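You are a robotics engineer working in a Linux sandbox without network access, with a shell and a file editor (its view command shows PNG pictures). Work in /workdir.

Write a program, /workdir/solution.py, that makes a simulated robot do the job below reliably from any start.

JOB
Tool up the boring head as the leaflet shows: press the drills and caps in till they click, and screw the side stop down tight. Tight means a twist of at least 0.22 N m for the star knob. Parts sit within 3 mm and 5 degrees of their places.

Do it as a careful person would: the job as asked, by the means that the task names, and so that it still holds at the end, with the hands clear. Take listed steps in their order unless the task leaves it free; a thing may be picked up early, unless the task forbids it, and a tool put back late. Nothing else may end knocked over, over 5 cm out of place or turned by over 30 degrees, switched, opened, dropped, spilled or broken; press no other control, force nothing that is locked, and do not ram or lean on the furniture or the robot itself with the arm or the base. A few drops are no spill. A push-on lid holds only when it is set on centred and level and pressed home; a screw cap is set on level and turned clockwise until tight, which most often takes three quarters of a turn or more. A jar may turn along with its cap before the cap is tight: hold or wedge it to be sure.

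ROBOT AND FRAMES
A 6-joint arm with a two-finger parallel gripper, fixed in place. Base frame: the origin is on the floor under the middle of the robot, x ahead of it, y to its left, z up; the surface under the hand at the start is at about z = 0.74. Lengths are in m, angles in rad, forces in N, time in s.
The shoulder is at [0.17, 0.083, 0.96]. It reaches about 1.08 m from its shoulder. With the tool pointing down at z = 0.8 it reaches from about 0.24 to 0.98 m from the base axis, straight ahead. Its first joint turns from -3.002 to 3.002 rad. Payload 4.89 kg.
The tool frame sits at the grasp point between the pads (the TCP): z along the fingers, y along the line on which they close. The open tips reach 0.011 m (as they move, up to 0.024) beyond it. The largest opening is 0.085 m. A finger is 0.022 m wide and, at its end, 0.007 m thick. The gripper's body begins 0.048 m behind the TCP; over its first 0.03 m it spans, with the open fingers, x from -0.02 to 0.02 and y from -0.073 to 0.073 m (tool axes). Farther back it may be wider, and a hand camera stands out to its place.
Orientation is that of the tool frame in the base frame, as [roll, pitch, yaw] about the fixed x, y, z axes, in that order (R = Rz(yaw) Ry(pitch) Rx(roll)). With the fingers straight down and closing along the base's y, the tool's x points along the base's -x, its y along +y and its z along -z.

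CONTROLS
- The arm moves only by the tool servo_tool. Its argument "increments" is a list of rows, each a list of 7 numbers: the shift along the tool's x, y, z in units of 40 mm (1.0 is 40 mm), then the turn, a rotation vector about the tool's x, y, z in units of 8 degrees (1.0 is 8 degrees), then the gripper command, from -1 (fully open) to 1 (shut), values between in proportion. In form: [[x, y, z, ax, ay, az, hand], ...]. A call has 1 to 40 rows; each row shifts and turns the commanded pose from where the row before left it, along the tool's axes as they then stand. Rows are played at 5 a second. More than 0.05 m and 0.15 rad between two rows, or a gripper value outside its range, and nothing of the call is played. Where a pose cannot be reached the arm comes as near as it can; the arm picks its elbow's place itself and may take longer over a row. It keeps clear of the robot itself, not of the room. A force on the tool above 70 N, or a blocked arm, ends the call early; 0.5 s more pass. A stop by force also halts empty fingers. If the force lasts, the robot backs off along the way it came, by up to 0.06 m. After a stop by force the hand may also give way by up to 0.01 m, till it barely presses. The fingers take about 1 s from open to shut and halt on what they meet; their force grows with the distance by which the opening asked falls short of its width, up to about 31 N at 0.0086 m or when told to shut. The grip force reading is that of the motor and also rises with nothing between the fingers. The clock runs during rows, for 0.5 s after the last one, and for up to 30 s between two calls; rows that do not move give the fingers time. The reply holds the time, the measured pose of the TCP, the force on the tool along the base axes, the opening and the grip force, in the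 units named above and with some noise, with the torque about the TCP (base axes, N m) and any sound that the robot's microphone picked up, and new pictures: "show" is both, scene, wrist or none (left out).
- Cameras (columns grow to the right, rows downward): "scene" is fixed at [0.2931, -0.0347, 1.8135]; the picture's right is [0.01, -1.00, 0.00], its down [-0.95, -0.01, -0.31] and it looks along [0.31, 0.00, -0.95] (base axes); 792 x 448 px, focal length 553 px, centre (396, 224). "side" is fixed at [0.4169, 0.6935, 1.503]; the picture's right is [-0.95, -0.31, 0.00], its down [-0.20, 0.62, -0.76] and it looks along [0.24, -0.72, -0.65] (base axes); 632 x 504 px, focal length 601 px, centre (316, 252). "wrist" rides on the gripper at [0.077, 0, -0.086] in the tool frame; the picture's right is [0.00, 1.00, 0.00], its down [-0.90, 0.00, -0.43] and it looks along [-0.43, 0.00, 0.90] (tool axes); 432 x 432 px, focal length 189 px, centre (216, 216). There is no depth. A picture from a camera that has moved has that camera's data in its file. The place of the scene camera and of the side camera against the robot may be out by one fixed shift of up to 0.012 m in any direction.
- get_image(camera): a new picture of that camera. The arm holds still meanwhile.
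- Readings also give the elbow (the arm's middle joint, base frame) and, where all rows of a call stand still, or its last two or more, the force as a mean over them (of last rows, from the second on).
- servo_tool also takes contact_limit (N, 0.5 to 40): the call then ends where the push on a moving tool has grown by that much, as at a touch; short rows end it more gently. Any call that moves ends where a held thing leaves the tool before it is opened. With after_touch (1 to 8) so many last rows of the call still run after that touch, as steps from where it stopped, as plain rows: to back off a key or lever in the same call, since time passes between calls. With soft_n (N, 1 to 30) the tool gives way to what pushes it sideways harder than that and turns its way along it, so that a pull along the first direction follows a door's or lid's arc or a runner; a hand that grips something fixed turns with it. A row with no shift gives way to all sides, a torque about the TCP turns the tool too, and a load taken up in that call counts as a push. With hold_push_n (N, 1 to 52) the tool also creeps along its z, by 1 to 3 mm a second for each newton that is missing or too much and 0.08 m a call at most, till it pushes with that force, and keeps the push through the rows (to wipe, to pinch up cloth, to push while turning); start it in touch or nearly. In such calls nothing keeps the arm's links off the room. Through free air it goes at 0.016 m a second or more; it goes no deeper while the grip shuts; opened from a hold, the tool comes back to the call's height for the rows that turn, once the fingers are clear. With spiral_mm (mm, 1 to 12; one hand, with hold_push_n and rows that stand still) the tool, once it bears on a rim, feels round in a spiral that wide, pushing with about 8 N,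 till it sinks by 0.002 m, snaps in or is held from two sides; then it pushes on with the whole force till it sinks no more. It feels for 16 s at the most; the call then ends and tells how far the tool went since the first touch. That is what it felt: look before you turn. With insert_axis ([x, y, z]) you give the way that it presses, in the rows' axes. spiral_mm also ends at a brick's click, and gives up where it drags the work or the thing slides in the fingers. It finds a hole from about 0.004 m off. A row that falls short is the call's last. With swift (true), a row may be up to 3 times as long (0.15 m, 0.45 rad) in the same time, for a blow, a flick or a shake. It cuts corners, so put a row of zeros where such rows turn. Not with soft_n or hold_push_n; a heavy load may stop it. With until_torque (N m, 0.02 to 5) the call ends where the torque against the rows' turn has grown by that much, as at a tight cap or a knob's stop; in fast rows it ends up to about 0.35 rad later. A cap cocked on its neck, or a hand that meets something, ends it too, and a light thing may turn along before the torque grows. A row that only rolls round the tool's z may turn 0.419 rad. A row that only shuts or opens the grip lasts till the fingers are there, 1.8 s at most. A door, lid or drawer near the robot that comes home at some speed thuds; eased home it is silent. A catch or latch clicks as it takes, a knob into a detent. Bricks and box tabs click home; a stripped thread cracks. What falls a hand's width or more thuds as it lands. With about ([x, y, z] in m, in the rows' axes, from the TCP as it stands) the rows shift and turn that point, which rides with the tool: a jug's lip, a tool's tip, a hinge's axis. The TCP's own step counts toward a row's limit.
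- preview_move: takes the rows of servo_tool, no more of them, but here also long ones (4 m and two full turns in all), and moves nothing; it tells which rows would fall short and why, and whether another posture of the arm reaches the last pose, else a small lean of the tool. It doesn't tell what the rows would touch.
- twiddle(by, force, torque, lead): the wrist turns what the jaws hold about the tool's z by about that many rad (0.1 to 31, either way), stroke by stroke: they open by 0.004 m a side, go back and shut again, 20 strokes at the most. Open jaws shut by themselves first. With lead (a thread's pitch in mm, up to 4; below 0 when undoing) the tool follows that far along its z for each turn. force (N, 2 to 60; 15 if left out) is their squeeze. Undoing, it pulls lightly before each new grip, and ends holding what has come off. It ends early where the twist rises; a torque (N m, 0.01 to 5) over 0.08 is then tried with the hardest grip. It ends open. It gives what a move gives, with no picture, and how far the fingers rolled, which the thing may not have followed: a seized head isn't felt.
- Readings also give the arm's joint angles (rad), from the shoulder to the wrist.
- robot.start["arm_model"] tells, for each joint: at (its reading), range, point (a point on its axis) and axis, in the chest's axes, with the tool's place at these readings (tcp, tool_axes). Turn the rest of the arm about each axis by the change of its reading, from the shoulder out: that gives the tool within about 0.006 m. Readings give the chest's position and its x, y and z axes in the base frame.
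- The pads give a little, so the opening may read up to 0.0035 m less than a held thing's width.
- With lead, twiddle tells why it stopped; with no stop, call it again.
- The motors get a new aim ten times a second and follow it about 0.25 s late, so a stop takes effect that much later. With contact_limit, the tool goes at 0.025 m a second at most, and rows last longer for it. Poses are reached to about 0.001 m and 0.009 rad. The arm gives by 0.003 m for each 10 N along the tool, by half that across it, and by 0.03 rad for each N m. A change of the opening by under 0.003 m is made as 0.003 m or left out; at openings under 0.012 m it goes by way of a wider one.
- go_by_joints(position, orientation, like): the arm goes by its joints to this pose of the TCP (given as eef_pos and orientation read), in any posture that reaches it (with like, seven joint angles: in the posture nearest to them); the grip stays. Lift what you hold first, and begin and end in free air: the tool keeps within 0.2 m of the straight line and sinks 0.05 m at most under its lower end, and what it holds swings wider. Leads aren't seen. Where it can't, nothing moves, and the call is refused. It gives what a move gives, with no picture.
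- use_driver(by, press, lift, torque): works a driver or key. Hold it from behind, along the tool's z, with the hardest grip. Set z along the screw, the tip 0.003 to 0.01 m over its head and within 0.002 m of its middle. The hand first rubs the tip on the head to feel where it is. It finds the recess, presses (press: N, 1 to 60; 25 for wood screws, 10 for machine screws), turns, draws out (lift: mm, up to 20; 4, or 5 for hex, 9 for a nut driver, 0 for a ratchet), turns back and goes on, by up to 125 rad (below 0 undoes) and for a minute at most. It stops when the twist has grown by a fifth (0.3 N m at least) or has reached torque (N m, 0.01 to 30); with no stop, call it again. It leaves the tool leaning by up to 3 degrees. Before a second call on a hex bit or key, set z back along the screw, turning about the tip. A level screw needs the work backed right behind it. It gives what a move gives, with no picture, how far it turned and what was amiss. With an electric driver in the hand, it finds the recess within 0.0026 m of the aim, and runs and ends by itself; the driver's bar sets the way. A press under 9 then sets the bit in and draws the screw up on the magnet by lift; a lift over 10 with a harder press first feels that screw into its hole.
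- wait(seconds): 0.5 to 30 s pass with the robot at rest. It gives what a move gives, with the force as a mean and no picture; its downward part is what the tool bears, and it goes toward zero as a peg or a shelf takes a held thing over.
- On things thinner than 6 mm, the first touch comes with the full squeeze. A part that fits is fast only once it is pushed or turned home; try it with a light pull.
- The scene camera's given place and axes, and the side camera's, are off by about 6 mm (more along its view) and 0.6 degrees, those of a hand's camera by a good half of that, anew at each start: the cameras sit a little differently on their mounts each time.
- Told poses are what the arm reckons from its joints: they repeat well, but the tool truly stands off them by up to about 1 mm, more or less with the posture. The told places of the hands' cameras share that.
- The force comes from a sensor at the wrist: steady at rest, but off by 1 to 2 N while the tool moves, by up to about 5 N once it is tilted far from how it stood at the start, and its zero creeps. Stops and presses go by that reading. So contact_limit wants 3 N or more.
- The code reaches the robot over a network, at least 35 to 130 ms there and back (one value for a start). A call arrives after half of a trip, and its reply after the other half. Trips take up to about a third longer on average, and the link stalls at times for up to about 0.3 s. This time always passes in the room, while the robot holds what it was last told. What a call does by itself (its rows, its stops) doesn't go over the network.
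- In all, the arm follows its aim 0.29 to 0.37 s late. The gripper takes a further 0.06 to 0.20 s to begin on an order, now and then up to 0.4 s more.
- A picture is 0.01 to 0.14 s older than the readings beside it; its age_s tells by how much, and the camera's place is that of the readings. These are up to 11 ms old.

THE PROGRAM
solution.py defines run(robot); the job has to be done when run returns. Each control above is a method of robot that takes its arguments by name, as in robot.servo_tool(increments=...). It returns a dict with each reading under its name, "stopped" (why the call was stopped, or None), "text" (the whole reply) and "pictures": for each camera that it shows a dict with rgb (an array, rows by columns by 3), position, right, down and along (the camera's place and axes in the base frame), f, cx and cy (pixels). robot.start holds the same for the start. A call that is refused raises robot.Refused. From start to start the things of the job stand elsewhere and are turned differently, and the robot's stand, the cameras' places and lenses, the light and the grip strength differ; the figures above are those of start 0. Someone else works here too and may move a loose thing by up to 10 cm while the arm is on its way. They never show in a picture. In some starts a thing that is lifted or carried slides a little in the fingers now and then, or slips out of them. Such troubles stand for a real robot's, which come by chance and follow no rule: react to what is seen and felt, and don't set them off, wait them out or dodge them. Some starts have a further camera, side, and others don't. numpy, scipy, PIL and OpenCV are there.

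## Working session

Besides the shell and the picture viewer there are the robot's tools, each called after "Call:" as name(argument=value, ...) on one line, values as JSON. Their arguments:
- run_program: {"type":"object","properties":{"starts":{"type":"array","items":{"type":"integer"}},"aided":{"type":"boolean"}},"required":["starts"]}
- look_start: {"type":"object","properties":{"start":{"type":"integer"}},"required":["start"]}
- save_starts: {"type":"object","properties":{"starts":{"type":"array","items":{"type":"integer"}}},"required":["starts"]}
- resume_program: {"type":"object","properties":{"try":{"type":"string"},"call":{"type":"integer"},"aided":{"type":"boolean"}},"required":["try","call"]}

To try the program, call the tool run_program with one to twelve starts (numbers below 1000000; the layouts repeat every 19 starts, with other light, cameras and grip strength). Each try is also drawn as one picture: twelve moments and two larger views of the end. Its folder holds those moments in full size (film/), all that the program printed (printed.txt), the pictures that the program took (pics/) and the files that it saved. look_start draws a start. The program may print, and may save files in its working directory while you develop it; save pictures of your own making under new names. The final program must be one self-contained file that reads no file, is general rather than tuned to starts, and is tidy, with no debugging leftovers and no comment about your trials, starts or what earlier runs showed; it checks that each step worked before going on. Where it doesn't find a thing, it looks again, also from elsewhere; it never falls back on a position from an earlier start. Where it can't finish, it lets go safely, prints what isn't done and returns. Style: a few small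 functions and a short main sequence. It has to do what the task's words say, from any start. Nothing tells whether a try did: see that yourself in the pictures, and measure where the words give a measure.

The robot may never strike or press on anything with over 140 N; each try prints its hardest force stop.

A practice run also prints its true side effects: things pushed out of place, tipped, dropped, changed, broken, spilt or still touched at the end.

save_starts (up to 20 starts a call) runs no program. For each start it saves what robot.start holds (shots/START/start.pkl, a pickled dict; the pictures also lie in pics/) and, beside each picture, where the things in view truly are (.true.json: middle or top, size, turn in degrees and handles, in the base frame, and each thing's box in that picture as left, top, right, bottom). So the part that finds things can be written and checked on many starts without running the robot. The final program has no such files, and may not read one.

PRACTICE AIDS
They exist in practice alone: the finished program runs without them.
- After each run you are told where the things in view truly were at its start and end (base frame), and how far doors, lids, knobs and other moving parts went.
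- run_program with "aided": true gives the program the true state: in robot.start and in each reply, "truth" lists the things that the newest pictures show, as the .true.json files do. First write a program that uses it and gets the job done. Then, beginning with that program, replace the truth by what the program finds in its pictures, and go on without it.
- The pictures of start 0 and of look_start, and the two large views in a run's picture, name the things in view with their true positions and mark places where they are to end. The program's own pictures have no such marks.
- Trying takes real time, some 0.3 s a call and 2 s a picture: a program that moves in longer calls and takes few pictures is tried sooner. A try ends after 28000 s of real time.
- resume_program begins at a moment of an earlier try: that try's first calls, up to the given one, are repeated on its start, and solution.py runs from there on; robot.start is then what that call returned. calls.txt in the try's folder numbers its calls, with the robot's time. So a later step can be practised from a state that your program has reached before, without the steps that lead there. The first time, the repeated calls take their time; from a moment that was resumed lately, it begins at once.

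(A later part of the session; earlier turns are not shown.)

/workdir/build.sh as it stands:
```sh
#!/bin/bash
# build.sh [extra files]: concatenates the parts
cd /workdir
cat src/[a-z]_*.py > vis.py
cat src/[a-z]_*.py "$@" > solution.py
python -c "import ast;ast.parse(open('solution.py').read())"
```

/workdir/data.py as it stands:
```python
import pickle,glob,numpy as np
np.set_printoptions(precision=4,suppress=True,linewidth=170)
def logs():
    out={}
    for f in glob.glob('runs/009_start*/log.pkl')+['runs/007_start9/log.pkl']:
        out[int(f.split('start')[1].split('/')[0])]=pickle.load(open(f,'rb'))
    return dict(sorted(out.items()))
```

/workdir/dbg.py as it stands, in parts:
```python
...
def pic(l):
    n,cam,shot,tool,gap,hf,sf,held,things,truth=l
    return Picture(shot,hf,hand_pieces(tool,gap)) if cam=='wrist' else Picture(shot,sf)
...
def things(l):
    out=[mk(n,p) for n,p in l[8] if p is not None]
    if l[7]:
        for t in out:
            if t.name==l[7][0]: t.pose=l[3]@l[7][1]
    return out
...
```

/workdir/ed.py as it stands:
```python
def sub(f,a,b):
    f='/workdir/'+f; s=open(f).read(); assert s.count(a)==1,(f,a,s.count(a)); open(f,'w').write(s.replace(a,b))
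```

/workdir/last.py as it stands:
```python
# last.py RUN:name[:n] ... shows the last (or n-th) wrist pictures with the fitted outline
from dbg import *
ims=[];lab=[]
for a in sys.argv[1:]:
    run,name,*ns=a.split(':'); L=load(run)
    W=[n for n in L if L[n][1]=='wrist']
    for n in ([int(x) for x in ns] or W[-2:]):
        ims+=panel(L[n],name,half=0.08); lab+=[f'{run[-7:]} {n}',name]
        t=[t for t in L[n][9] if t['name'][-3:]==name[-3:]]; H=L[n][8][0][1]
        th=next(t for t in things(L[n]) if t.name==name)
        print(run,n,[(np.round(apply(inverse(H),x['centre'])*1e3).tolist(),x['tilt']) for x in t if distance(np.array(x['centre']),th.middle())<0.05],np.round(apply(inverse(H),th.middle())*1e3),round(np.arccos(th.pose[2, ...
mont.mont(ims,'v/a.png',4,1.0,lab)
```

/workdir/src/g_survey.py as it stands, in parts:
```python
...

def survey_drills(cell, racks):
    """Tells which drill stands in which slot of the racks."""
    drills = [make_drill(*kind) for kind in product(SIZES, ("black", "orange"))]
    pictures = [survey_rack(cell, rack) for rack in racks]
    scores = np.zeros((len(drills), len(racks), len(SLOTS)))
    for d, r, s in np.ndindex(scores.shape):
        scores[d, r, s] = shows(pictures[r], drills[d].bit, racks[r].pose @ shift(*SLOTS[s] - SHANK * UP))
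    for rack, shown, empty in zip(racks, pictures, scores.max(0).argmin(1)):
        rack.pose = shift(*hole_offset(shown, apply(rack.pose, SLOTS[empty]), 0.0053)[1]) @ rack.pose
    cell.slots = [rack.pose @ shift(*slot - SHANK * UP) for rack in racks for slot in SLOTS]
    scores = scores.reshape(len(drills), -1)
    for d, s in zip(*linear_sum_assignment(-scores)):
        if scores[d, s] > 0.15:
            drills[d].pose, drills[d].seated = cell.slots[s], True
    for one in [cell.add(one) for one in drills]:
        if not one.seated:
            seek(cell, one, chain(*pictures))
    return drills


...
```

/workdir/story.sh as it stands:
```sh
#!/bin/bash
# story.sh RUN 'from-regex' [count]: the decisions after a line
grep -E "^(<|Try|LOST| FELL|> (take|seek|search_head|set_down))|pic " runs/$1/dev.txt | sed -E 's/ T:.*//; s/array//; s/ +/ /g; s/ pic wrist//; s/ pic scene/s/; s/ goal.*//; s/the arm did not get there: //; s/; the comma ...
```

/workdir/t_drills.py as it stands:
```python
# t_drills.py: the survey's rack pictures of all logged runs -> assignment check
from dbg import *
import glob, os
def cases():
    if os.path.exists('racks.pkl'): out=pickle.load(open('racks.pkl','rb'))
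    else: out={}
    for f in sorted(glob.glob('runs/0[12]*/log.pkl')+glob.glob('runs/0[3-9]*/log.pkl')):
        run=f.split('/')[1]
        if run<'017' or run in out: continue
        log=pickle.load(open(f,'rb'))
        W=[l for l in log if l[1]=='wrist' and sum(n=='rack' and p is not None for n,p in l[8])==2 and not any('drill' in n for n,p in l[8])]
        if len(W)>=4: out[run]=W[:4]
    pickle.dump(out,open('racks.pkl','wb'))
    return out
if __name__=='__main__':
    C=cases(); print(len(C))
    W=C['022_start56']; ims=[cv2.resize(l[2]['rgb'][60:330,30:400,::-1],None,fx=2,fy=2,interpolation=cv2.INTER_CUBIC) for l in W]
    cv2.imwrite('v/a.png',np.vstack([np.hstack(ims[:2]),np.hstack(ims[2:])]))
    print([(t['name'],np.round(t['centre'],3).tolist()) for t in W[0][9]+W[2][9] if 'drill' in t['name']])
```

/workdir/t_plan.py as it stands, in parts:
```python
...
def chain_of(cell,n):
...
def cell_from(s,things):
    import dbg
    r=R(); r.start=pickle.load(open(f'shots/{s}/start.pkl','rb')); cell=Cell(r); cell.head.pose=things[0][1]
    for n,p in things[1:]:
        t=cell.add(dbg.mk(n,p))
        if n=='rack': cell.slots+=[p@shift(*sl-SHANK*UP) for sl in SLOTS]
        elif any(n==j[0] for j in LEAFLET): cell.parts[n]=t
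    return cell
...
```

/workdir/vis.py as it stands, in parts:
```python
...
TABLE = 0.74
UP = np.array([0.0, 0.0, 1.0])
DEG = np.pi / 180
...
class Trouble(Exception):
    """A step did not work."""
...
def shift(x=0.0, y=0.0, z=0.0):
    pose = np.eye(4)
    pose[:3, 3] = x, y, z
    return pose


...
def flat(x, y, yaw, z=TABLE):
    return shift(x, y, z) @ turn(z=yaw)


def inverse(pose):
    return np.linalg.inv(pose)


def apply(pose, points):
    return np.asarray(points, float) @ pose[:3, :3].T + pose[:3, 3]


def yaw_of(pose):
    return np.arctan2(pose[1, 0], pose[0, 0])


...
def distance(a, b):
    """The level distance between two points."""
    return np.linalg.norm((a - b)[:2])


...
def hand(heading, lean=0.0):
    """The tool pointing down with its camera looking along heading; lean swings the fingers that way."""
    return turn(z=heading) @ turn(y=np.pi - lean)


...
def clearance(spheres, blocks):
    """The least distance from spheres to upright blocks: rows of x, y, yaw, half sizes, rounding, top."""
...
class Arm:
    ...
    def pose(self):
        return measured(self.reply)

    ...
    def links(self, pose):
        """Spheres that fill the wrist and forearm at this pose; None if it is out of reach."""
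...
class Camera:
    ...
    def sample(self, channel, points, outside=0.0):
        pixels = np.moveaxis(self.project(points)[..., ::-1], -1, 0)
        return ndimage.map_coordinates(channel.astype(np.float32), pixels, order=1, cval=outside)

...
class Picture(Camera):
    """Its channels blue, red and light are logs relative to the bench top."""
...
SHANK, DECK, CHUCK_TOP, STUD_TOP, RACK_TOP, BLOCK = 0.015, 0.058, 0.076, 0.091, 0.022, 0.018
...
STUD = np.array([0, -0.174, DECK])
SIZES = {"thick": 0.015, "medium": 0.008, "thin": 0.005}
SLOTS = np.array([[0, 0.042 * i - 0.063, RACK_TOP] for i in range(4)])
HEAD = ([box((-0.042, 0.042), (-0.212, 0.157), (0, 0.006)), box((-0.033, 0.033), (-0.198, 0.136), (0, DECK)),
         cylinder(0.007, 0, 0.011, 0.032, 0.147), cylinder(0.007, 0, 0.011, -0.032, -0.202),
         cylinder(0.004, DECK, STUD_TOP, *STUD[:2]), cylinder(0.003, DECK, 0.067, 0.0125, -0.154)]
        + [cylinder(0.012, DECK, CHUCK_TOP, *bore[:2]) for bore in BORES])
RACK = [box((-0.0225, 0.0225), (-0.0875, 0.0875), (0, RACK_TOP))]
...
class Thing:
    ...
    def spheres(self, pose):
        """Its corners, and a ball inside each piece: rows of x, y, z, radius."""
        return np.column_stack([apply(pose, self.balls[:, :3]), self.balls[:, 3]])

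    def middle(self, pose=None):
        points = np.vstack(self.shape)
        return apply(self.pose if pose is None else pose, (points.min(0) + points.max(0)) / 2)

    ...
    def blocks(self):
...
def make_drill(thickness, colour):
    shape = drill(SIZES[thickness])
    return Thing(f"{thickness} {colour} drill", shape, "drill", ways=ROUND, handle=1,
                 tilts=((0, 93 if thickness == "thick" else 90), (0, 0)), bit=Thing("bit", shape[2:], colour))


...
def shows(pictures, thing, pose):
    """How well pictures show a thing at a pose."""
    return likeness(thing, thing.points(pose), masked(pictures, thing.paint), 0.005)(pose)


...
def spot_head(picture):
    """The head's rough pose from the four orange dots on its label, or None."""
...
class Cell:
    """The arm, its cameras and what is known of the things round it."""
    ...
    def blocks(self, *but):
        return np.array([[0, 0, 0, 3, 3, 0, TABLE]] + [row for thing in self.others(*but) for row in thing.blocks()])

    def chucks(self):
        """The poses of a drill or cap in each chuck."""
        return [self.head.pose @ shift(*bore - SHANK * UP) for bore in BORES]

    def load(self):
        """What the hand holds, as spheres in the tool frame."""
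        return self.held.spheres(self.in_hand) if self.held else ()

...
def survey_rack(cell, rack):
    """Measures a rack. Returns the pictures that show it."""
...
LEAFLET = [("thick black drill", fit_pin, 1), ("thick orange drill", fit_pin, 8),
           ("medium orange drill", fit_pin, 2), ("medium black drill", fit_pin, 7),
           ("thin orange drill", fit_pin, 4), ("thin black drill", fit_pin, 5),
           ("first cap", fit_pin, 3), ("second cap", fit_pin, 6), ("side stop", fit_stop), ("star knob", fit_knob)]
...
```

View /workdir/v/a.png

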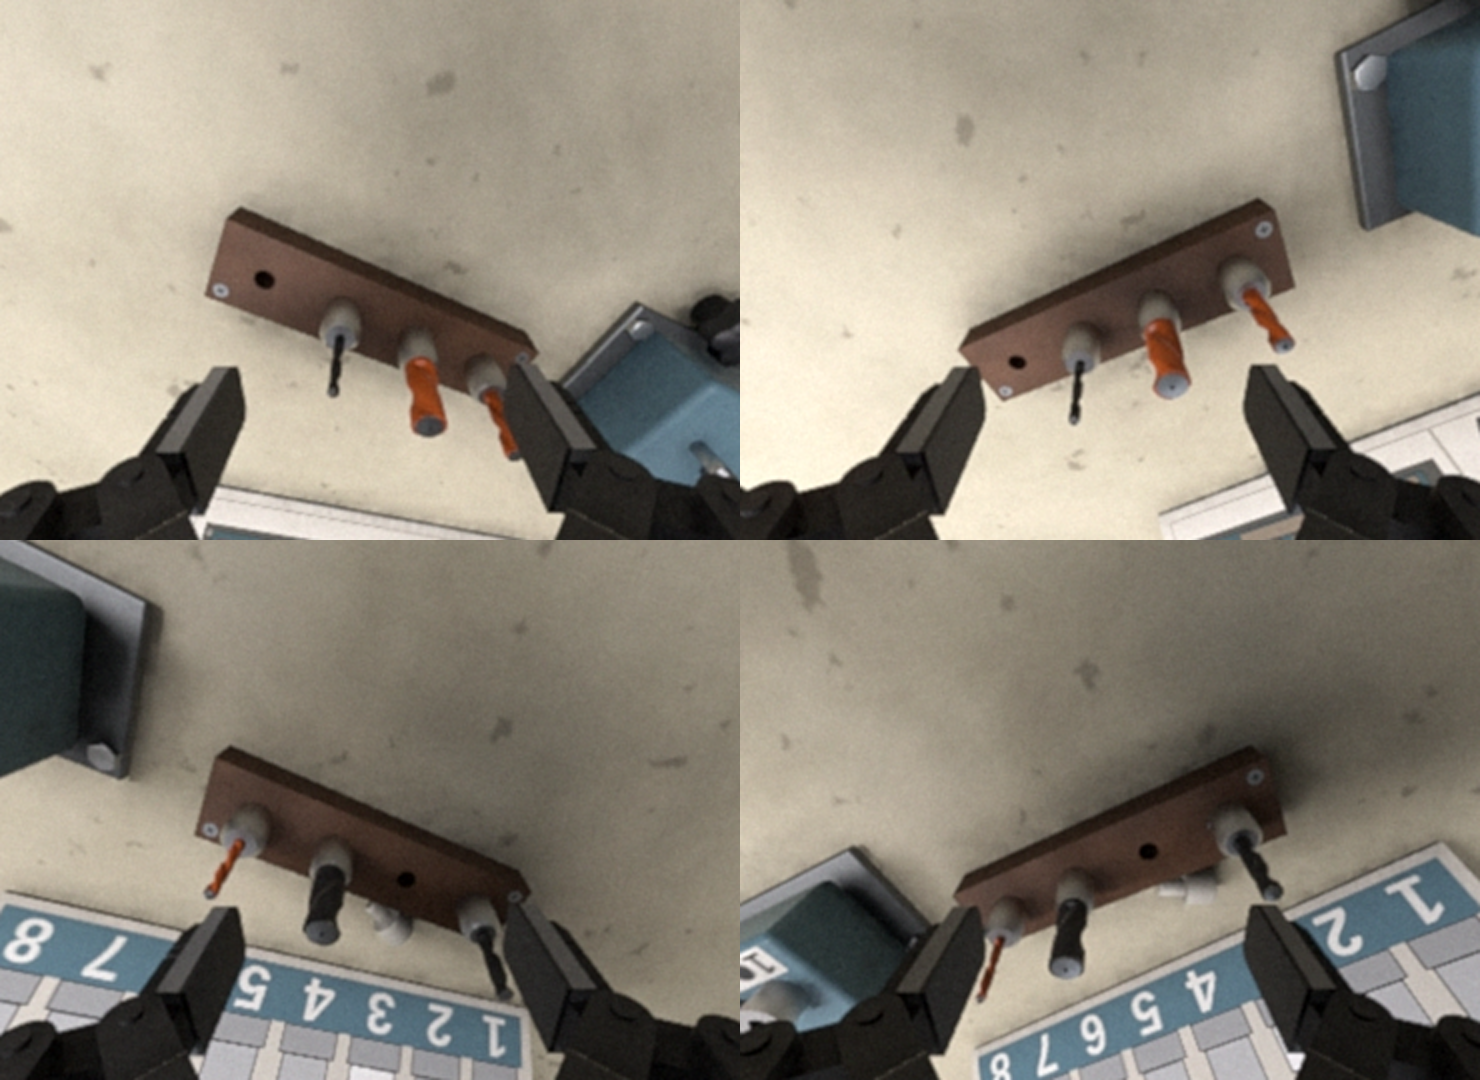

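```bash
cd /workdir && cat > t_drills2.py <<'E'
from t_drills import *
import vis
C=cases()
class Fake:
    def __init__(s,W): s.things=things(W[0]); s.head=s.things[0]; s.q=[pic(l) for l in W]; s.held=None; s.slots=[]
    def look(s,*a): return s.q.pop(0)
    others=Cell.others; add=Cell.add
def prep(run):
    c=Fake(C[run]); racks=[t for t in c.things if t.name=='rack']
    P=[survey_rack(c,r) for r in racks]
    return c,racks,P
if __name__=='__main__':
  for run in C:
    c,racks,P=prep(run)
    drills=[make_drill(*k) for k in product(SIZES,("black","orange"))]
    S=np.zeros((6,2,4))
    for d,r,s in np.ndindex(S.shape): S[d,r,s]=shows(P[r],drills[d].bit,racks[r].pose@shift(*SLOTS[s]-SHANK*UP))
    S=S.reshape(6,8); slots=[r.pose@shift(*s) for r in racks for s in SLOTS]
    T={t['name']:t['centre'] for l in C[run] for t in l[9] or []}
    tr=[int(np.argmin([distance(s[:3,3],T[d.name]) for s in slots])) if d.name in T else -1 for d in drills]
    a=linear_sum_assignment(-S)[1]
    m=[S[i,a[i]]+S[j,a[j]]-S[i,a[j]]-S[j,a[i]] for i,j in ((0,2),(1,3),(2,4),(3,5))]
    print(run[:3],run[9:],'OK ' if list(a)==tr else 'BAD',a,np.round(S[range(6),a],2),np.round(m,2))
E
./build.sh dev.py; OMP_NUM_THREADS=1 python t_drills2.py
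```

```text
017 0 OK  [5 2 7 3 1 4] [0.69 0.54 0.6  0.6  0.42 0.49] [0.63 0.68 0.09 0.23]
017 1 OK  [6 2 4 3 1 7] [0.69 0.55 0.54 0.6  0.55 0.46] [0.59 0.71 0.16 0.14]
017 11 OK  [5 2 7 3 1 4] [0.72 0.58 0.55 0.69 0.53 0.53] [0.65 0.79 0.17 0.22]
017 13 OK  [6 2 4 3 1 7] [0.72 0.53 0.56 0.48 0.43 0.49] [0.65 0.63 0.09 0.07]
017 16 OK  [1 5 3 4 6 0] [0.55 0.53 0.51 0.57 0.4  0.45] [0.49 0.66 0.09 0.09]
017 3 OK  [5 2 7 3 1 4] [0.58 0.5  0.52 0.5  0.47 0.35] [0.51 0.59 0.09 0.1 ]
017 6 OK  [5 2 7 3 1 4] [0.74 0.58 0.61 0.64 0.51 0.48] [0.66 0.78 0.26 0.27]
017 9 OK  [5 2 7 3 1 4] [0.79 0.62 0.6  0.71 0.53 0.56] [0.64 0.86 0.17 0.37]
018 10 OK  [5 1 7 0 2 4] [0.66 0.5  0.53 0.48 0.37 0.41] [0.52 0.56 0.02 0.13]
018 12 OK  [5 2 7 3 1 4] [0.74 0.57 0.61 0.61 0.46 0.48] [0.61 0.73 0.09 0.22]
018 14 OK  [5 2 7 3 1 4] [0.78 0.55 0.58 0.54 0.52 0.47] [0.64 0.71 0.16 0.18]
018 15 OK  [5 2 7 3 1 4] [0.67 0.55 0.54 0.57 0.35 0.37] [0.53 0.59 0.05 0.14]
018 17 OK  [5 2 7 3 1 4] [0.69 0.54 0.62 0.57 0.57 0.47] [0.69 0.72 0.17 0.18]
018 2 OK  [5 2 7 3 1 4] [0.62 0.52 0.56 0.48 0.53 0.48] [0.58 0.6  0.11 0.09]
018 4 OK  [5 2 7 3 1 4] [0.66 0.54 0.55 0.6  0.52 0.47] [0.62 0.71 0.11 0.19]
018 5 OK  [1 5 3 4 6 0] [0.67 0.54 0.54 0.56 0.52 0.45] [0.58 0.71 0.14 0.18]
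018 7 OK  [6 2 4 3 1 7] [0.65 0.5  0.52 0.51 0.47 0.44] [0.53 0.6  0.07 0.1 ]
018 8 OK  [5 1 7 0 2 4] [0.66 0.57 0.59 0.64 0.6  0.47] [0.68 0.76 0.17 0.29]
019 21 OK  [5 2 7 3 1 4] [0.69 0.57 0.6  0.64 0.62 0.53] [0.63 0.77 0.19 0.22]
019 23 OK  [6 1 4 0 2 7] [0.62 0.52 0.5  0.56 0.47 0.45] [0.52 0.64 0.07 0.1 ]
019 24 OK  [5 2 7 3 1 4] [0.67 0.55 0.58 0.55 0.48 0.41] [0.57 0.67 0.15 0.27]
019 26 OK  [5 1 7 0 2 4] [0.65 0.54 0.57 0.58 0.55 0.42] [0.65 0.68 0.11 0.14]
019 29 OK  [1 6 3 7 5 0] [0.67 0.54 0.54 0.67 0.44 0.48] [0.59 0.76 0.11 0.25]
019 31 OK  [5 1 7 0 2 4] [0.65 0.56 0.48 0.61 0.49 0.46] [0.57 0.69 0.11 0.2 ]
021 40 OK  [2 6 0 7 5 3] [0.64 0.48 0.48 0.49 0.4  0.34] [0.44 0.6  0.08 0.11]
021 41 OK  [5 2 7 3 1 4] [0.66 0.51 0.53 0.57 0.46 0.46] [0.52 0.63 0.07 0.15]
021 42 OK  [5 2 7 3 1 4] [0.61 0.54 0.56 0.49 0.49 0.4 ] [0.59 0.62 0.1  0.1 ]
021 43 BAD [6 2 1 3 4 7] [0.66 0.51 0.28 0.52 0.57 0.33] [0.35 0.58 0.01 0.05]
021 44 OK  [6 2 4 3 1 7] [0.67 0.55 0.7  0.49 0.38 0.37] [0.71 0.56 0.09 0.13]
021 45 OK  [6 2 4 3 1 7] [0.64 0.55 0.59 0.56 0.58 0.52] [0.59 0.68 0.15 0.16]
021 46 OK  [2 6 0 7 5 3] [0.72 0.56 0.58 0.63 0.48 0.44] [0.61 0.71 0.1  0.17]
021 47 OK  [6 1 4 0 2 7] [0.69 0.56 0.51 0.62 0.4  0.36] [0.43 0.72 0.07 0.14]
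021 48 OK  [1 5 3 4 6 0] [0.66 0.5  0.47 0.58 0.38 0.47] [0.53 0.62 0.02 0.19]
021 49 OK  [5 2 7 3 1 4] [0.66 0.56 0.58 0.57 0.5  0.51] [0.62 0.77 0.11 0.23]
022 50 OK  [1 5 3 4 6 0] [0.69 0.54 0.48 0.58 0.43 0.51] [0.56 0.66 0.04 0.23]
022 51 OK  [6 1 4 0 2 7] [0.64 0.54 0.62 0.54 0.5  0.52] [0.67 0.64 0.11 0.16]
022 52 OK  [6 1 4 0 2 7] [0.71 0.53 0.58 0.5  0.5  0.45] [0.59 0.6  0.09 0.13]
022 53 OK  [5 2 7 3 1 4] [0.72 0.54 0.55 0.57 0.4  0.36] [0.53 0.65 0.16 0.09]
022 54 OK  [2 6 0 7 5 3] [0.76 0.57 0.56 0.59 0.43 0.44] [0.61 0.74 0.09 0.18]
022 55 OK  [1 6 3 7 5 0] [0.68 0.57 0.6  0.56 0.54 0.38] [0.58 0.66 0.16 0.09]
022 56 BAD [5 2 1 3 7 4] [0.69 0.53 0.28 0.48 0.6  0.32] [0.37 0.56 0.01 0.02]
022 57 OK  [5 1 7 0 2 4] [0.59 0.51 0.5  0.57 0.36 0.43] [0.5  0.6  0.   0.14]
```

```bash
cd /workdir && cat > t_drills3.py <<'E'
from t_drills2 import *
def bit_width(pictures, foot):
    offsets, widths = np.linspace(-0.011, 0.011, 89), []
    for picture in pictures:
        across = np.cross(UP, picture.pose[:3, 3] - foot)
        points = foot + np.linspace(0.052, 0.072, 21)[:, None, None] * UP + np.outer(offsets, across) / np.linalg.norm(across)
        rows = picture.sample(np.exp(picture.light + picture.blue), points)
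        slopes = np.gradient(rows[~picture.sample(picture.hidden, points, 1).any(1)], axis=1)
        widths.append((offsets[44 + slopes[:, 44:].argmax(1)] - offsets[slopes[:, :44].argmin(1)]))
    return widths
if __name__=='__main__':
  if not os.path.exists('racks2.pkl'):
    D={}
    for run in C:
        c,racks,P=prep(run); D[run]=[r.pose for r in racks]
    pickle.dump(D,open('racks2.pkl','wb'))
  D=pickle.load(open('racks2.pkl','rb')); R={}
  for run in D:
    P=[pic(l) for l in C[run]]; slots=[r@shift(*s-SHANK*UP) for r in D[run] for s in SLOTS]
    T={t['name']:t['centre'] for l in C[run] for t in l[9] or [] if 'drill' in t['name']}
    for n,cn in T.items():
        s=int(np.argmin([distance(s[:3,3],cn) for s in slots]))
        w=bit_width(P[s//4*2:][:2],slots[s][:3,3])
        R.setdefault(n,[]).append([np.median(np.concatenate(w))*1e3]+[np.median(x)*1e3 if len(x) else np.nan for x in w]+[sum(map(len,w))])
  for n,v in sorted(R.items()):
    v=np.array(v); print(n,'both',np.nanpercentile(v[:,0],[0,5,50,95,100]),'single',np.nanpercentile(v[:,1:3],[0,5,50,95,100]),'rows',np.percentile(v[:,3],[0,5,50]))
E
OMP_NUM_THREADS=1 python t_drills3.py 2>&1 | grep -v Warn
```

```text
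medium black drill both [6.75   6.8813 7.25   7.5    7.75  ] single [6.75   6.8813 7.25   7.5    7.75  ] rows [14.   15.05 18.  ]
medium orange drill both [6.75   6.75   7.25   7.6187 7.625 ] single [6.75   6.75   7.25   7.6063 7.75  ] rows [14. 14. 17.]
thick black drill both [12.5   13.    13.375 13.625 13.875] single [12.5  12.75 13.25 13.75 14.  ] rows [42. 42. 42.]
thick orange drill both [13.125 13.25  13.5   13.875 14.   ] single [13.   13.25 13.5  14.   14.5 ] rows [42. 42. 42.]
thin black drill both [3.5  3.75 4.25 4.5  4.5 ] single [3.5    3.5375 4.25   4.5    4.75  ] rows [42. 42. 42.]
thin orange drill both [3.75  4.    4.25  4.5   4.625] single [3.     3.7812 4.25   4.5    4.625 ] rows [14.  15.  17.5]
```

```bash
cd /workdir && python - <<'E'
from ed import sub
sub('src/g_survey.py','''def survey_drills(cell, racks):''','''def bit_likeness(bit, slot, pictures):
    """How well the colour and the measured width of what stands in a slot suit a drill's bit."""
    offsets, widths = np.linspace(-0.011, 0.011, 89), []
    for picture in pictures:
        across = np.cross(UP, picture.pose[:3, 3] - slot[:3, 3])
        axis = apply(slot, np.outer(np.linspace(0.052, 0.072, 21), UP))
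        rows = axis[:, None] + np.outer(offsets, across / np.linalg.norm(across))
        rows = rows[~picture.sample(picture.hidden, rows, outside=1).any(1)]
        slopes = np.diff(picture.sample(np.exp(picture.light + picture.blue), rows), axis=1)
        widths.extend(offsets[44 + slopes[:, 44:].argmax(1)] - offsets[slopes[:, :44].argmin(1)])
    if len(widths) < 8:
        raise Trouble("a slot of the racks is hidden")
    return shows(pictures, bit, slot) - 0.5 * abs(np.log(np.median(widths) / (0.9 * np.ptp(bit.shape[0][:, 0]))))


def survey_drills(cell, racks):''')
sub('src/g_survey.py','''scores[d, r, s] = shows(pictures[r], drills[d].bit, racks[r].pose @ shift(*SLOTS[s] - SHANK * UP))''','''scores[d, r, s] = bit_likeness(drills[d].bit, racks[r].pose @ shift(*SLOTS[s] - SHANK * UP), pictures[r])''')
sub('t_drills2.py','shows(P[r],drills[d].bit,racks[r].pose@shift(*SLOTS[s]-SHANK*UP))','bit_likeness(drills[d].bit,racks[r].pose@shift(*SLOTS[s]-SHANK*UP),P[r])')
sub('t_drills2.py',"np.round(m,2))","np.round(m,2),np.round(np.sort(S.max(0))[:2],2))")
E
./build.sh dev.py; OMP_NUM_THREADS=1 python t_drills2.py | awk '{print}' | sed -n '1,100p' | cut -c1-130 | awk 'NR%4==0 || /BAD/'; ./story.sh 022_start56 "locate first cap|settle" 5; grep -n "first cap" runs/022_start56/dev.txt | sed -n 1,40p | cut -c1-150
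```

```text
017 13 OK  [6 2 4 3 1 7] [0.72 0.53 0.54 0.46 0.37 0.47] [1.27 1.23 0.53 0.54] [-0.16 -0.12]
017 9 OK  [5 2 7 3 1 4] [0.79 0.61 0.58 0.67 0.51 0.56] [1.22 1.4  0.64 0.84] [-0.11 -0.1 ]
018 15 OK  [5 2 7 3 1 4] [0.66 0.54 0.53 0.55 0.29 0.31] [1.13 1.2  0.52 0.59] [-0.18 -0.15]
018 5 OK  [1 5 3 4 6 0] [0.67 0.54 0.53 0.54 0.49 0.42] [1.21 1.29 0.58 0.65] [-0.15 -0.09]
019 23 OK  [6 1 4 0 2 7] [0.61 0.51 0.48 0.54 0.43 0.39] [1.13 1.26 0.5  0.54] [-0.22 -0.07]
019 31 OK  [5 1 7 0 2 4] [0.64 0.56 0.47 0.6  0.46 0.41] [1.19 1.29 0.58 0.67] [-0.25 -0.09]
021 43 OK  [6 2 4 3 1 7] [0.62 0.49 0.48 0.46 0.21 0.27] [1.   1.18 0.43 0.42] [-0.11 -0.04]
021 47 OK  [6 1 4 0 2 7] [0.67 0.56 0.5  0.62 0.34 0.34] [1.02 1.34 0.51 0.61] [-0.16 -0.12]
022 51 OK  [6 1 4 0 2 7] [0.64 0.54 0.6  0.52 0.5  0.52] [1.25 1.22 0.58 0.63] [-0.12 -0.11]
022 55 OK  [1 6 3 7 5 0] [0.68 0.57 0.59 0.56 0.5  0.38] [1.2  1.29 0.62 0.55] [-0.22 -0.1 ]
< settle 0.9448 (([0.8954, 0.3086, 0.7511]), 94)|< locate (([0.8954, 0.3086, 0.7511]), 94)|< last=False leans 0 0 width 78.7 open 85.0|> take thick black drill| 44|
22:> seek first cap
43:< survey [0.8748 0.1271 0.7415] -0.043684562408391484 [('head', [0.0, -27.5]), ('leaflet', [294.9, -181.2]), ('set-up card', [194.2, 289.2]), ('rac
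619:> bring first cap
620:> locate first cap
625:> settle first cap
628:> next_move first cap
629:< next_move TROUBLE there is no way to grip the first cap
630:< bring TROUBLE there is no way to grip the first cap
631:Try 1: there is no way to grip the first cap.
634:> bring first cap
635:> locate first cap
640:> settle first cap
643:> next_move first cap
644:< next_move TROUBLE there is no way to grip the first cap
645:< bring TROUBLE there is no way to grip the first cap
646:Try 2: there is no way to grip the first cap.
649:> bring first cap
650:> locate first cap
655:> settle first cap
658:> next_move first cap
659:< next_move TROUBLE there is no way to grip the first cap
660:< bring TROUBLE there is no way to grip the first cap
661:Try 3: there is no way to grip the first cap.
664:> bring first cap
665:> locate first cap
670:> settle first cap
673:> next_move first cap
674:< next_move TROUBLE there is no way to grip the first cap
675:< bring TROUBLE there is no way to grip the first cap
676:Try 4: there is no way to grip the first cap.
679:> bring first cap
680:> locate first cap
685:> settle first cap
688:> next_move first cap
690:> take first cap
692:> still_there first cap
703:> locate first cap
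708:> settle first cap
711:> next_move first cap
713:> take first cap
```

```bash
cd /workdir && sed -n 619,720p runs/022_start56/dev.txt | grep -E "^<|pic" | cut -c1-150; python last.py "022_start56:first cap:$(sed -n 621,624p runs/022_start56/dev.txt | grep pic | awk '{print $1}' | tr '\n' ':' | sed 's/:$//')"; cat t_plan.py
```

```text
  339 pic wrist
  341 pic wrist
< settle 0.9282 (array([0.9387, 0.4432, 0.75  ]), 90)
< locate  (array([0.9387, 0.4432, 0.75  ]), 90)
< next_move TROUBLE there is no way to grip the first cap
< bring TROUBLE there is no way to grip the first cap
  344 pic wrist
  346 pic wrist
< settle 0.919 (array([0.9389, 0.4436, 0.75  ]), 90)
< locate  (array([0.9389, 0.4436, 0.75  ]), 90)
< next_move TROUBLE there is no way to grip the first cap
< bring TROUBLE there is no way to grip the first cap
  349 pic wrist
  351 pic wrist
< settle 0.7772 (array([0.9381, 0.4423, 0.7533]), 52)
< locate  (array([0.9381, 0.4423, 0.7533]), 52)
< next_move TROUBLE there is no way to grip the first cap
< bring TROUBLE there is no way to grip the first cap
  354 pic wrist
  356 pic wrist
< settle 0.8653 (array([0.9393, 0.4429, 0.75  ]), 90)
< locate  (array([0.9393, 0.4429, 0.75  ]), 90)
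< next_move TROUBLE there is no way to grip the first cap
< bring TROUBLE there is no way to grip the first cap
  359 pic wrist
  361 pic wrist
< settle 0.6535 (array([0.9392, 0.4504, 0.7588]), 156)
< locate  (array([0.9392, 0.4504, 0.7588]), 156)
< last=False leans 24 24 width 22.7 open 38.7 goal [0.699  0.2696 0.7748] cpu 7.6
  363 pic wrist
< still_there 1.0 (array([0.9392, 0.4504, 0.7588]), 156)
  372 pic wrist
  374 pic wrist
< settle 0.9013 (array([0.697 , 0.2613, 0.75  ]), 90)
< locate  (array([0.697 , 0.2613, 0.75  ]), 90)
< last=False leans 35 55 width 20.0 open 36.0 goal [ 0.8999 -0.2789  0.748 ] cpu 1.6
  376 pic wrist
< settle 0.9056 (array([0.697 , 0.2613, 0.75  ]), 90)
< still_there 1.0 (array([0.697 , 0.2613, 0.75  ]), 90)
022_start56 339 [([64.0, 317.0, 8.0], 90)] [ 64. 317.   8.] 90
022_start56 341 [([64.0, 317.0, 8.0], 90)] [ 64. 316.   8.] 90
from vis import *
import data, pickle, time, sys
CAL=pickle.load(open('cal.pkl','rb'))
class R: pass
def make(s,L):
    r=R(); r.start=pickle.load(open(f'shots/{s}/start.pkl','rb')); cell=Cell(r)
    log=L[s]; H,fix=CAL[s]; cell.head.pose=H
    l=[l for l in log if l[0]=='park'][0]; p=Picture(l[1]); p.pose=H@inverse(spot_head(p))@p.pose
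    find_cards(cell,p)
    for y in (0.287,-0.343):
        rk=cell.add(Thing('rack',RACK,'brown',H@shift(0.025,y))); cell.slots+=[rk.pose@shift(*sl-SHANK*UP) for sl in SLOTS]
    P={}
    for (t,c),sl in zip(product(SIZES,('black','orange')),[1,6,3,7,5,0]):
        d=cell.add(make_drill(t,c)); d.pose=cell.slots[sl]; P[d.name]=d
    for t in make_loose_parts():
        f=sight(cell,cell.add(t),p); P[t.name]=t
        if not f: continue
        t.pose=f[0][1]; tl=[round(np.degrees(np.arccos(q[2,2]))) for _,q in f[:1]]
        for l in log:
            if l[0] in ('side stop','star knob','blanking cap') and l[0][-3:]==t.name[-3:]:
                q=Picture(l[1],fix,hand_pieces(l[2],OPEN))
                F=search(t,q,cell.others(t),lambda x:np.linalg.norm((x-t.middle())[:2])<0.02)
                F=[f for f in F if abs(f[1][2,2]-t.rests[0][2,2])<0.1]
                if F and F[0][0]>0.75: t.pose=F[0][1]; break
    cell.parts=P
    return cell
def ln(T): return round(np.arccos(np.clip(-T[2,2],-1,1))/DEG*(1 if T[2,0]<=1e-6 else -1))
def goals_of(cell,n):
    H=cell.head.pose; job=next(j for j in LEAFLET if j[0]==n)
    if n=='side stop': return [H@shift(*STUD)],MOST_LEAN
    if n=='star knob': return spins(H@shift(*STUD[:2],STUD_TOP-0.0075)),DEG
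    return spins(H@shift(*BORES[job[2]-1]-SHANK*UP)),MOST_LEAN
def chain_of(cell,n):
    part=cell.parts[n]; o=''; goals,ml=goals_of(cell,n)
    try:
        for k in range(5):
            m,last=next_move(cell,part,goals,ml)
            a,b=part.pose@m.grip,m.goal@m.grip
            o+=f"[{ln(a)},{ln(b)} w{m.width*1e3:.0f} r{cell.arm.room(raised(a,.006),m.opening,cell.blocks(part))*1e3:.0f},{cell.arm.room(raised(b,.006),m.width+RELEASE,cell.blocks(part))*1e3:.0f}"
            cell.arm.gap=m.opening; ha=raised(a,headroom(part,a))
            if not cell.way(ha): o+=' NOWAY1'
            cell.arm.aim=raised(a,.03); cell.arm.gap=0; cell.held=part; cell.in_hand=inverse(m.grip); cell.width=m.width
            hb=raised(b,0.05 if part.shape is STOP and last else 0.03)
            w=cell.way(hb)
            o+=' NOWAY2]' if not w else f' z{max(q[2,3] for q in w)*1e3-740:.0f}]'
            cell.held=None; cell.arm.gap=m.width+RELEASE
            part.pose=next((sl for sl in cell.slots if apart(sl,m.goal)[0]<0.004),m.goal)
            cell.arm.aim=raised(b,headroom(part,b))
            if last: break
    except Trouble as e: o+='FAIL'
    return o
if __name__=='__main__':
  try: C=pickle.load(open('cells.pkl','rb'))
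  except Exception:
    L=data.logs(); C={s:[(t.name,t.pose) for t in make(s,L).things] for s in L}; pickle.dump(C,open('cells.pkl','wb'))
def cell_from(s,things):
    import dbg
    r=R(); r.start=pickle.load(open(f'shots/{s}/start.pkl','rb')); cell=Cell(r); cell.head.pose=things[0][1]
    for n,p in things[1:]:
        t=cell.add(dbg.mk(n,p))
        if n=='rack': cell.slots+=[p@shift(*sl-SHANK*UP) for sl in SLOTS]
        elif any(n==j[0] for j in LEAFLET): cell.parts[n]=t
    return cell
if __name__=='__main__':
  for s in C:
    cell=cell_from(s,C[s]); t0=time.time()
    out=[(n[:2]+n.split()[1][0]+':'+chain_of(cell,n)) for n,*_ in LEAFLET]
    print(s,' '.join(out[:1]+[o for o in out[1:6] if 'NOWAY' in o or 'FAIL' in o]+out[6:]),round(time.time()-t0))
```

View /workdir/v/a.png

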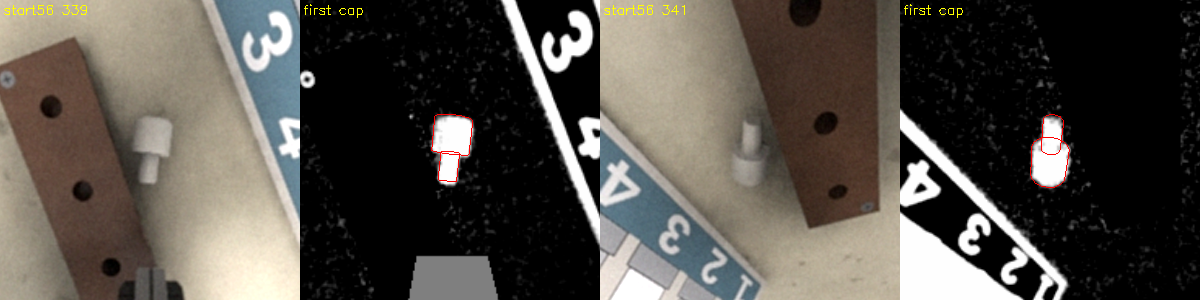

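```bash
cd /workdir && ls shots | tr '\n' ' '; cat > t_lay.py <<'E'
from dbg import *
import json,glob
import matplotlib
E
python - <<'E'
import json,glob,numpy as np
f=glob.glob('/workdir/shots/18/**/*.true.json',recursive=True); print(f)
d=json.load(open([x for x in f if 'scene' in x][0])); print(json.dumps(d)[:1800])
E
```

```text
0 1 10 11 12 13 14 15 16 17 18 2 3 4 5 6 7 8 9 ['/workdir/shots/18/pics/000_wrist.true.json', '/workdir/shots/18/pics/000_side.true.json', '/workdir/shots/18/pics/000_scene.true.json']
{"time_s": 0.0, "things": [{"name": "side stop", "centre": [0.758, 0.076, 0.754], "size": [0.046, 0.044, 0.028], "yaw": 8.0, "tilt": 0, "foot_top_z": [0.74, 0.768], "box": [318, 295, 355, 329]}, {"name": "thick black drill", "centre": [0.9, 0.394, 0.786], "size": [0.019, 0.019, 0.078], "yaw": -90.0, "tilt": 0, "foot_top_z": [0.747, 0.825], "box": [327, 166, 337, 194]}, {"name": "medium orange drill", "centre": [0.9, -0.152, 0.786], "size": [0.019, 0.019, 0.078], "yaw": -90.0, "tilt": 0, "foot_top_z": [0.747, 0.825], "box": [478, 336, 491, 370]}, {"name": "blanking cap", "centre": [0.939, 0.444, 0.75], "size": [0.02, 0.02, 0.032], "yaw": -115.0, "tilt": 90, "foot_top_z": [0.74, 0.76], "box": [334, 173, 343, 184]}, {"name": "thin orange drill", "centre": [0.9, 0.352, 0.786], "size": [0.019, 0.019, 0.078], "yaw": -90.0, "tilt": 0, "foot_top_z": [0.747, 0.825], "box": [336, 177, 345, 204]}, {"name": "thin black drill", "centre": [0.9, -0.236, 0.786], "size": [0.019, 0.019, 0.078], "yaw": -90.0, "tilt": 0, "foot_top_z": [0.747, 0.825], "box": [512, 377, 528, 411]}, {"name": "blanking cap", "centre": [0.994, 0.121, 0.75], "size": [0.02, 0.02, 0.032], "yaw": -11.0, "tilt": 90, "foot_top_z": [0.74, 0.76], "box": [428, 247, 446, 258]}, {"name": "medium black drill", "centre":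 [0.9, 0.478, 0.786], "size": [0.019, 0.019, 0.078], "yaw": -90.0, "tilt": 0, "foot_top_z": [0.747, 0.825], "box": [311, 150, 321, 176]}, {"name": "thick orange drill", "centre": [0.9, -0.194, 0.786], "size": [0.019, 0.019, 0.078], "yaw": -90.0, "tilt": 0, "foot_top_z": [0.747, 0.825], "box": [494, 354, 510, 390]}, {"name": "star knob", "centre": [0.819, -0.04, 0.756], "size": [0.038, 0.036, 0.032], "yaw": -115.0, "tilt": 0, "foot_top_z": [0.74, 0.772], "box": [390, 326, 413, 351]}]}
```

```bash
cd /workdir && cat > t_lay.py <<'E'
from dbg import *
import json
rows=[]
for s in range(19):
    st=pickle.load(open(f'shots/{s}/start.pkl','rb'))
    T={}
    for cam in ('scene','side','wrist'):
        try:
            for t in json.load(open(f'shots/{s}/pics/000_{cam}.true.json'))['things']: T[(t['name'],tuple(t['centre']))]=t
        except FileNotFoundError: pass
    T=list(T.values())
    D=[t for t in T if 'drill' in t['name']]
    yaw=(D[0]['yaw']+90)*DEG
    H0=spot_head(Picture(st['pictures']['scene']))
    if H0 is None: print(s,'head hidden',yaw/DEG); continue
    H=flat(*H0[:2,3],yaw)
    e=np.array([apply(inverse(H),t['centre']) for t in D]); sl=np.array([y+d for y in(.287,-.343) for d in SLOTS[:,1]])
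    H=H@shift(np.mean(e[:,0])-.025,np.mean([y-sl[np.argmin(abs(sl-y))] for y in e[:,1]]))
    B=np.array(Thing('h',HEAD,None,H).blocks()+[r for y in(.287,-.343) for r in Thing('r',RACK,None,H@shift(.025,y)).blocks()])
    o=f'{s} H {H[:2,3].round(3)} {yaw/DEG:.0f} |'
    for t in T:
        if 'drill' in t['name']: continue
        p=apply(inverse(H),t['centre'])*1e3
        o+=f" {t['name'][-4:]} {p[0]:.0f},{p[1]:.0f} c{clearance([[*t['centre'][:2],.741,0]],B)*1e3:.0f} t{t['tilt']}"
    print(o)
E
OMP_NUM_THREADS=1 python t_lay.py
```

```text
0 H [ 0.725 -0.022] 0 | stop -186,13 c144 t0  cap 39,175 c18 t90  cap -114,-49 c72 t90 knob -151,-117 c109 t0
1 H [0.875 0.028] 0 | stop -150,88 c108 t0  cap 109,239 c62 t90  cap 103,-34 c61 t90 knob -84,-420 c86 t0
2 H [0.875 0.028] 0 | stop -229,17 c187 t0  cap -92,269 c94 t90  cap -56,-528 c114 t90 knob 115,-314 c68 t0
3 H [0.875 0.128] 0 | stop -145,190 c108 t0  cap -155,-13 c113 t90  cap 125,-130 c83 t90 knob 138,-285 c91 t0
4 H [0.775 0.028] 0 | stop 93,-33 c51 t0  cap 109,203 c61 t90  cap -100,-203 c58 t90 knob 117,-233 c73 t0
5 H [0.775 0.028] 0 | stop -99,-45 c57 t0  cap -81,249 c84 t90  cap -105,-367 c107 t90 knob -148,-281 c126 t0
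6 H [0.825 0.028] 0 | stop -105,111 c63 t0  cap 123,62 c81 t90  cap -136,-44 c94 t90 knob -53,12 c11 t1
7 H [0.875 0.128] 0 | stop -132,236 c120 t0  cap -91,-95 c49 t90  cap -104,-168 c62 t90 knob 120,-74 c78 t0
8 H [0.775 0.078] 0 | stop -108,192 c75 t0  cap -75,26 c33 t90  cap -81,-241 c49 t90 knob 68,-102 c26 t0
9 H [ 0.925 -0.022] 0 | stop 107,322 c59 t0  cap -124,171 c83 t90  cap -84,-150 c42 t90 knob -55,-17 c13 t0
10 H [ 0.775 -0.022] 0 | stop 26,437 c63 t0  cap 103,-44 c61 t90  cap -171,-126 c129 t90 knob 49,-511 c81 t0
11 H [0.775 0.028] 0 | stop -213,-4 c171 t0  cap 125,392 c79 t90  cap 55,-236 c21 t90 knob 119,-273 c71 t0
12 H [0.825 0.128] 0 | stop -211,320 c214 t0  cap 110,252 c62 t90  cap -84,-107 c42 t90 knob -109,-3 c67 t0
13 H [0.775 0.128] 0 | stop -191,331 c194 t0  cap 99,9 c57 t90  cap 90,-77 c48 t90 knob -58,-110 c16 t0
14 H [0.725 0.128] 0 | stop 109,7 c67 t0  cap 130,237 c83 t90  cap 101,-314 c53 t90 knob -56,14 c14 t0
15 H [0.599 0.426] 45 | stop 140,394 c94 t0  cap 126,178 c81 t90  cap -95,-136 c53 t90 knob -62,-41 c20 t0
16 H [0.875 0.078] 0 | stop -155,222 c130 t0  cap 95,7 c53 t90  cap 103,-74 c61 t90 knob -225,-212 c183 t0
17 H [0.875 0.078] 0 | stop -136,320 c138 t0  cap 92,167 c51 t90  cap -105,-327 c107 t90 knob 95,-430 c48 t0
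18 H [0.875 0.128] 0 | stop -117,-52 c75 t0  cap 64,316 c17 t90  cap 119,-7 c77 t90 knob -56,-168 c14 t0
```

```bash
cd /workdir && cat > t_tight.py <<'E'
# t_tight.py NAME SEED COUNT [rest]: planner on placements close to fixed things
from t_plan import *
import sys
C=pickle.load(open('cells.pkl','rb'))
def setup(name,seed,rest=0,lo=0.0005,hi=0.02):
    rng=np.random.default_rng(seed); s=list(C)[seed%len(C)]
    cell=cell_from(s,C[s]); part=cell.parts[name]; H=cell.head.pose
    for n,f,*w in LEAFLET:
        if n==name: break
        p=cell.parts[n]; p.pose=cell.chucks()[w[0]-1] if w else H@shift(*STUD)
    B=cell.blocks(part)[1:]
    while True:
        pose=H@flat(rng.uniform(-.23,.14),rng.uniform(-.53,.44),rng.uniform(0,6.28),0)@part.rests[rest]
        pose[2,3]+=TABLE-H[2,3]
        c=clearance(part.spheres(pose),B)
        if lo<c<hi: break
    part.pose=pose
    cell.arm.aim=shift(*part.middle()[:2],1.05)@hand(0)
    if cell.arm.links(cell.arm.aim) is None: cell.arm.aim=shift(.7,0,1.0)@hand(0)
    return s,cell,part,c
if __name__=='__main__':
    name=sys.argv[1]; seed=int(sys.argv[2]); n=int(sys.argv[3]); rest=int(sys.argv[4]) if len(sys.argv)>4 else 0
    bad=0; t0=time.time(); moves=0
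    for k in range(seed,seed+n):
        s,cell,part,c=setup(name,k,rest); q=inverse(cell.head.pose)@part.pose; m=apply(inverse(cell.head.pose),part.middle())
        o=chain_of(cell,name); moves+=o.count('[')
        if 'FAIL' in o or 'NOWAY' in o or o.count('[')>=5: bad+=1; print(k,s,np.round(m[:2]*1e3),f'c{c*1e3:.0f} ax{np.arctan2(q[1,2],q[0,2])/DEG:.0f} yaw{yaw_of(q)/DEG:.0f}',o,flush=True)
    print(name,'bad',bad,'of',n,'moves',moves/n,round(time.time()-t0))
E
(OMP_NUM_THREADS=1 timeout 550 python t_tight.py "first cap" 0 60 > v/t1.txt 2>&1 &) ; OMP_NUM_THREADS=1 timeout 280 python t_tight.py "side stop" 0 60;  OMP_NUM_THREADS=1 timeout 280 python t_tight.py "star knob" 0 60; sleep 60; cat v/t1.txt
```

```text
1 1 [  76. -133.] c6 ax0 yaw-162 [0,0 w46 r12,11 NOWAY1 z130][0,0 w44 r13,10 z133]
11 16 [72.  3.] c6 ax0 yaw-7 FAIL
42 3 [76. 83.] c10 ax0 yaw-87 FAIL
side stop bad 3 of 60 moves 1.1333333333333333 27
1 1 [57. 65.] c4 ax0 yaw-30 FAIL
11 16 [ 62. 120.] c10 ax0 yaw-176 FAIL
42 3 [  56. -104.] c4 ax0 yaw-51 FAIL
53 1 [ 73. 141.] c18 ax0 yaw-1 [0,0 w36 r17,14 NOWAY1 z176]
star knob bad 4 of 60 moves 1.2 35
```

```bash
cd /workdir && sleep 120; cat v/t1.txt
```

```text
11 16 [ 62. 120.] c3 ax-176 yaw-176 FAIL
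27 1 [ 62. -93.] c3 ax-127 yaw-127 FAIL
```

```bash
cd /workdir && cat v/t1.txt; for s in 50 52; do echo == $s; grep -nE "^(Try|LOST| FELL)" runs/022_start$s/dev.txt | sed -E 's/Try ([0-9]+): (the )?/\1 /' | cut -c1-75 | tr '\n' '|'; echo; done; python -c "
import pickle;s=pickle.load(open('shots/0/start.pkl','rb'));print(s['arm_model']['range'])"
```

```text
11 16 [ 62. 120.] c3 ax-176 yaw-176 FAIL
27 1 [ 62. -93.] c3 ax-127 yaw-127 FAIL
== 50
82:1 DROP 25.|87: FELL thick black drill [([-139.0, 20.0, 8.0], 93)]|157:1 DROP 17.|162: FELL thick orange drill [([-100.0, -20.0, 8.0], 93)]|237:1 DROP 2.|242: FELL medium orange drill [([-9.0, 97.0, 66.0], 90)]|319:1 DROP 7.|324: FELL medium black drill [([-145.0, 29.0, 9.0], 90)]|346:2 fingers met something beside the medium black drill.|370:3 fingers met something beside the medium black drill.|395:4 fingers met something beside the medium black drill.|419:5 fingers met something beside the medium black drill.|443:6 fingers met something beside the medium black drill.|465:7 fingers met something beside the medium black drill.|466:LOST medium black drill [([-109.0, 46.0, 9.0], 90)]|483:1 DROP 19.|488: FELL thin orange drill [([-9.0, -3.0, 67.0], 90)]|580:1 DROP 15.|585: FELL thin black drill [([-11.0, -3.0, 75.0], 68)]|612:2 thin black drill is not properly in the fingers.|638:3 there is no way to grip the thin black drill.|659:4 there is no way to grip the thin black drill.|688:5 thin black drill is not properly in the fingers.|760:1 DROP 18.|765: FELL first cap [([-460.0, -1414.0, -725.0], 180)]|784:2 first cap is not where it was.|806:3 fingers met something beside the first cap.|866:4 first cap is not properly in the fingers.|886:5 there is no way to grip the first cap.|901:6 there is no way to grip the first cap.|928:7 there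 is no way to grip the first cap.|929:LOST first cap [([-460.0, -1414.0, -725.0], 180)]|957:1 DROP 20.|962: FELL second cap [([-83.0, -8.0, 9.0], 90)]|1007:2 fingers met something beside the second cap.|1030:3 second cap is not properly in the fingers.|1058:4 second cap is not properly in the fingers.|1079:5 there is no way to grip the second cap.|1103:6 fingers met something beside the second cap.|1126:7 second cap is not properly in the fingers.|1127:LOST second cap [([-152.0, -139.0, 15.0], 180)]|1158:1 DROP 11.|1163: FELL side stop []|1279:1 DROP 9.|1284: FELL star knob []|
== 52
58:1 DROP 14.|63: FELL thick black drill [([-140.0, 116.0, 8.0], 93)]|115:1 DROP 28.|120: FELL thick orange drill [([-76.0, -184.0, 8.0], 93)]|192:1 DROP 3.|197: FELL medium orange drill [([6.0, 41.0, 85.0], 89)]|248:1 DROP 13.|253: FELL medium black drill [([-8.0, -97.0, 66.0], 90)]|311:2 there is no way to grip the medium black drill.|389:1 DROP 4.|394: FELL thin orange drill [([-8.0, 34.0, 67.0], 90)]|486:1 DROP 11.|491: FELL thin black drill [([-364.0, 35.0, 9.0], 90)]|557:2 thin black drill is not where it was.|585:3 fingers met something beside the thin black drill.|613:4 fingers met something beside the thin black drill.|643:5 fingers met something beside the thin black drill.|710:6 thin black drill is not where it was.|771:7 thin black drill could not be made out.|772:LOST thin black drill [([-364.0, 35.0, 9.0], 90)]|812:1 DROP 27.|817: FELL first cap [([-160.0, -122.0, 9.0], 90)]|842:2 first cap is not where it was.|869:3 first cap is not where it was.|896:4 first cap is not where it was.|923:5 first cap is not where it was.|950:6 first cap is not where it was.|977:7 first cap is not where it was.|978:LOST first cap [([-160.0, -122.0, 9.0], 90)]|1004:1 DROP 2.|1009: FELL second cap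 [([-160.0, -122.0, 9.0], 90)]|1034:2 second cap is not where it was.|1061:3 second cap is not where it was.|1088:4 second cap is not where it was.|1115:5 second cap is not where it was.|1142:6 second cap is not where it was.|1169:7 second cap is not where it was.|1170:LOST second cap [([-160.0, -122.0, 9.0], 90)]|1197:1 DROP 13.|1202: FELL side stop [([-28.0, -169.0, 71.0], 0)]|1225:2 there is no way to grip the side stop.|1279:3 side stop did not go in.|1365:1 DROP 7.|1370: FELL star knob []|
[[-2.96706, 2.96706], [-1.65806, 1.95477], [0.0, 0.0], [0.03491, 2.86234], [-1.15192, 4.76475], [-2.96706, 2.96706], [-3.05433, 3.05433]]
```

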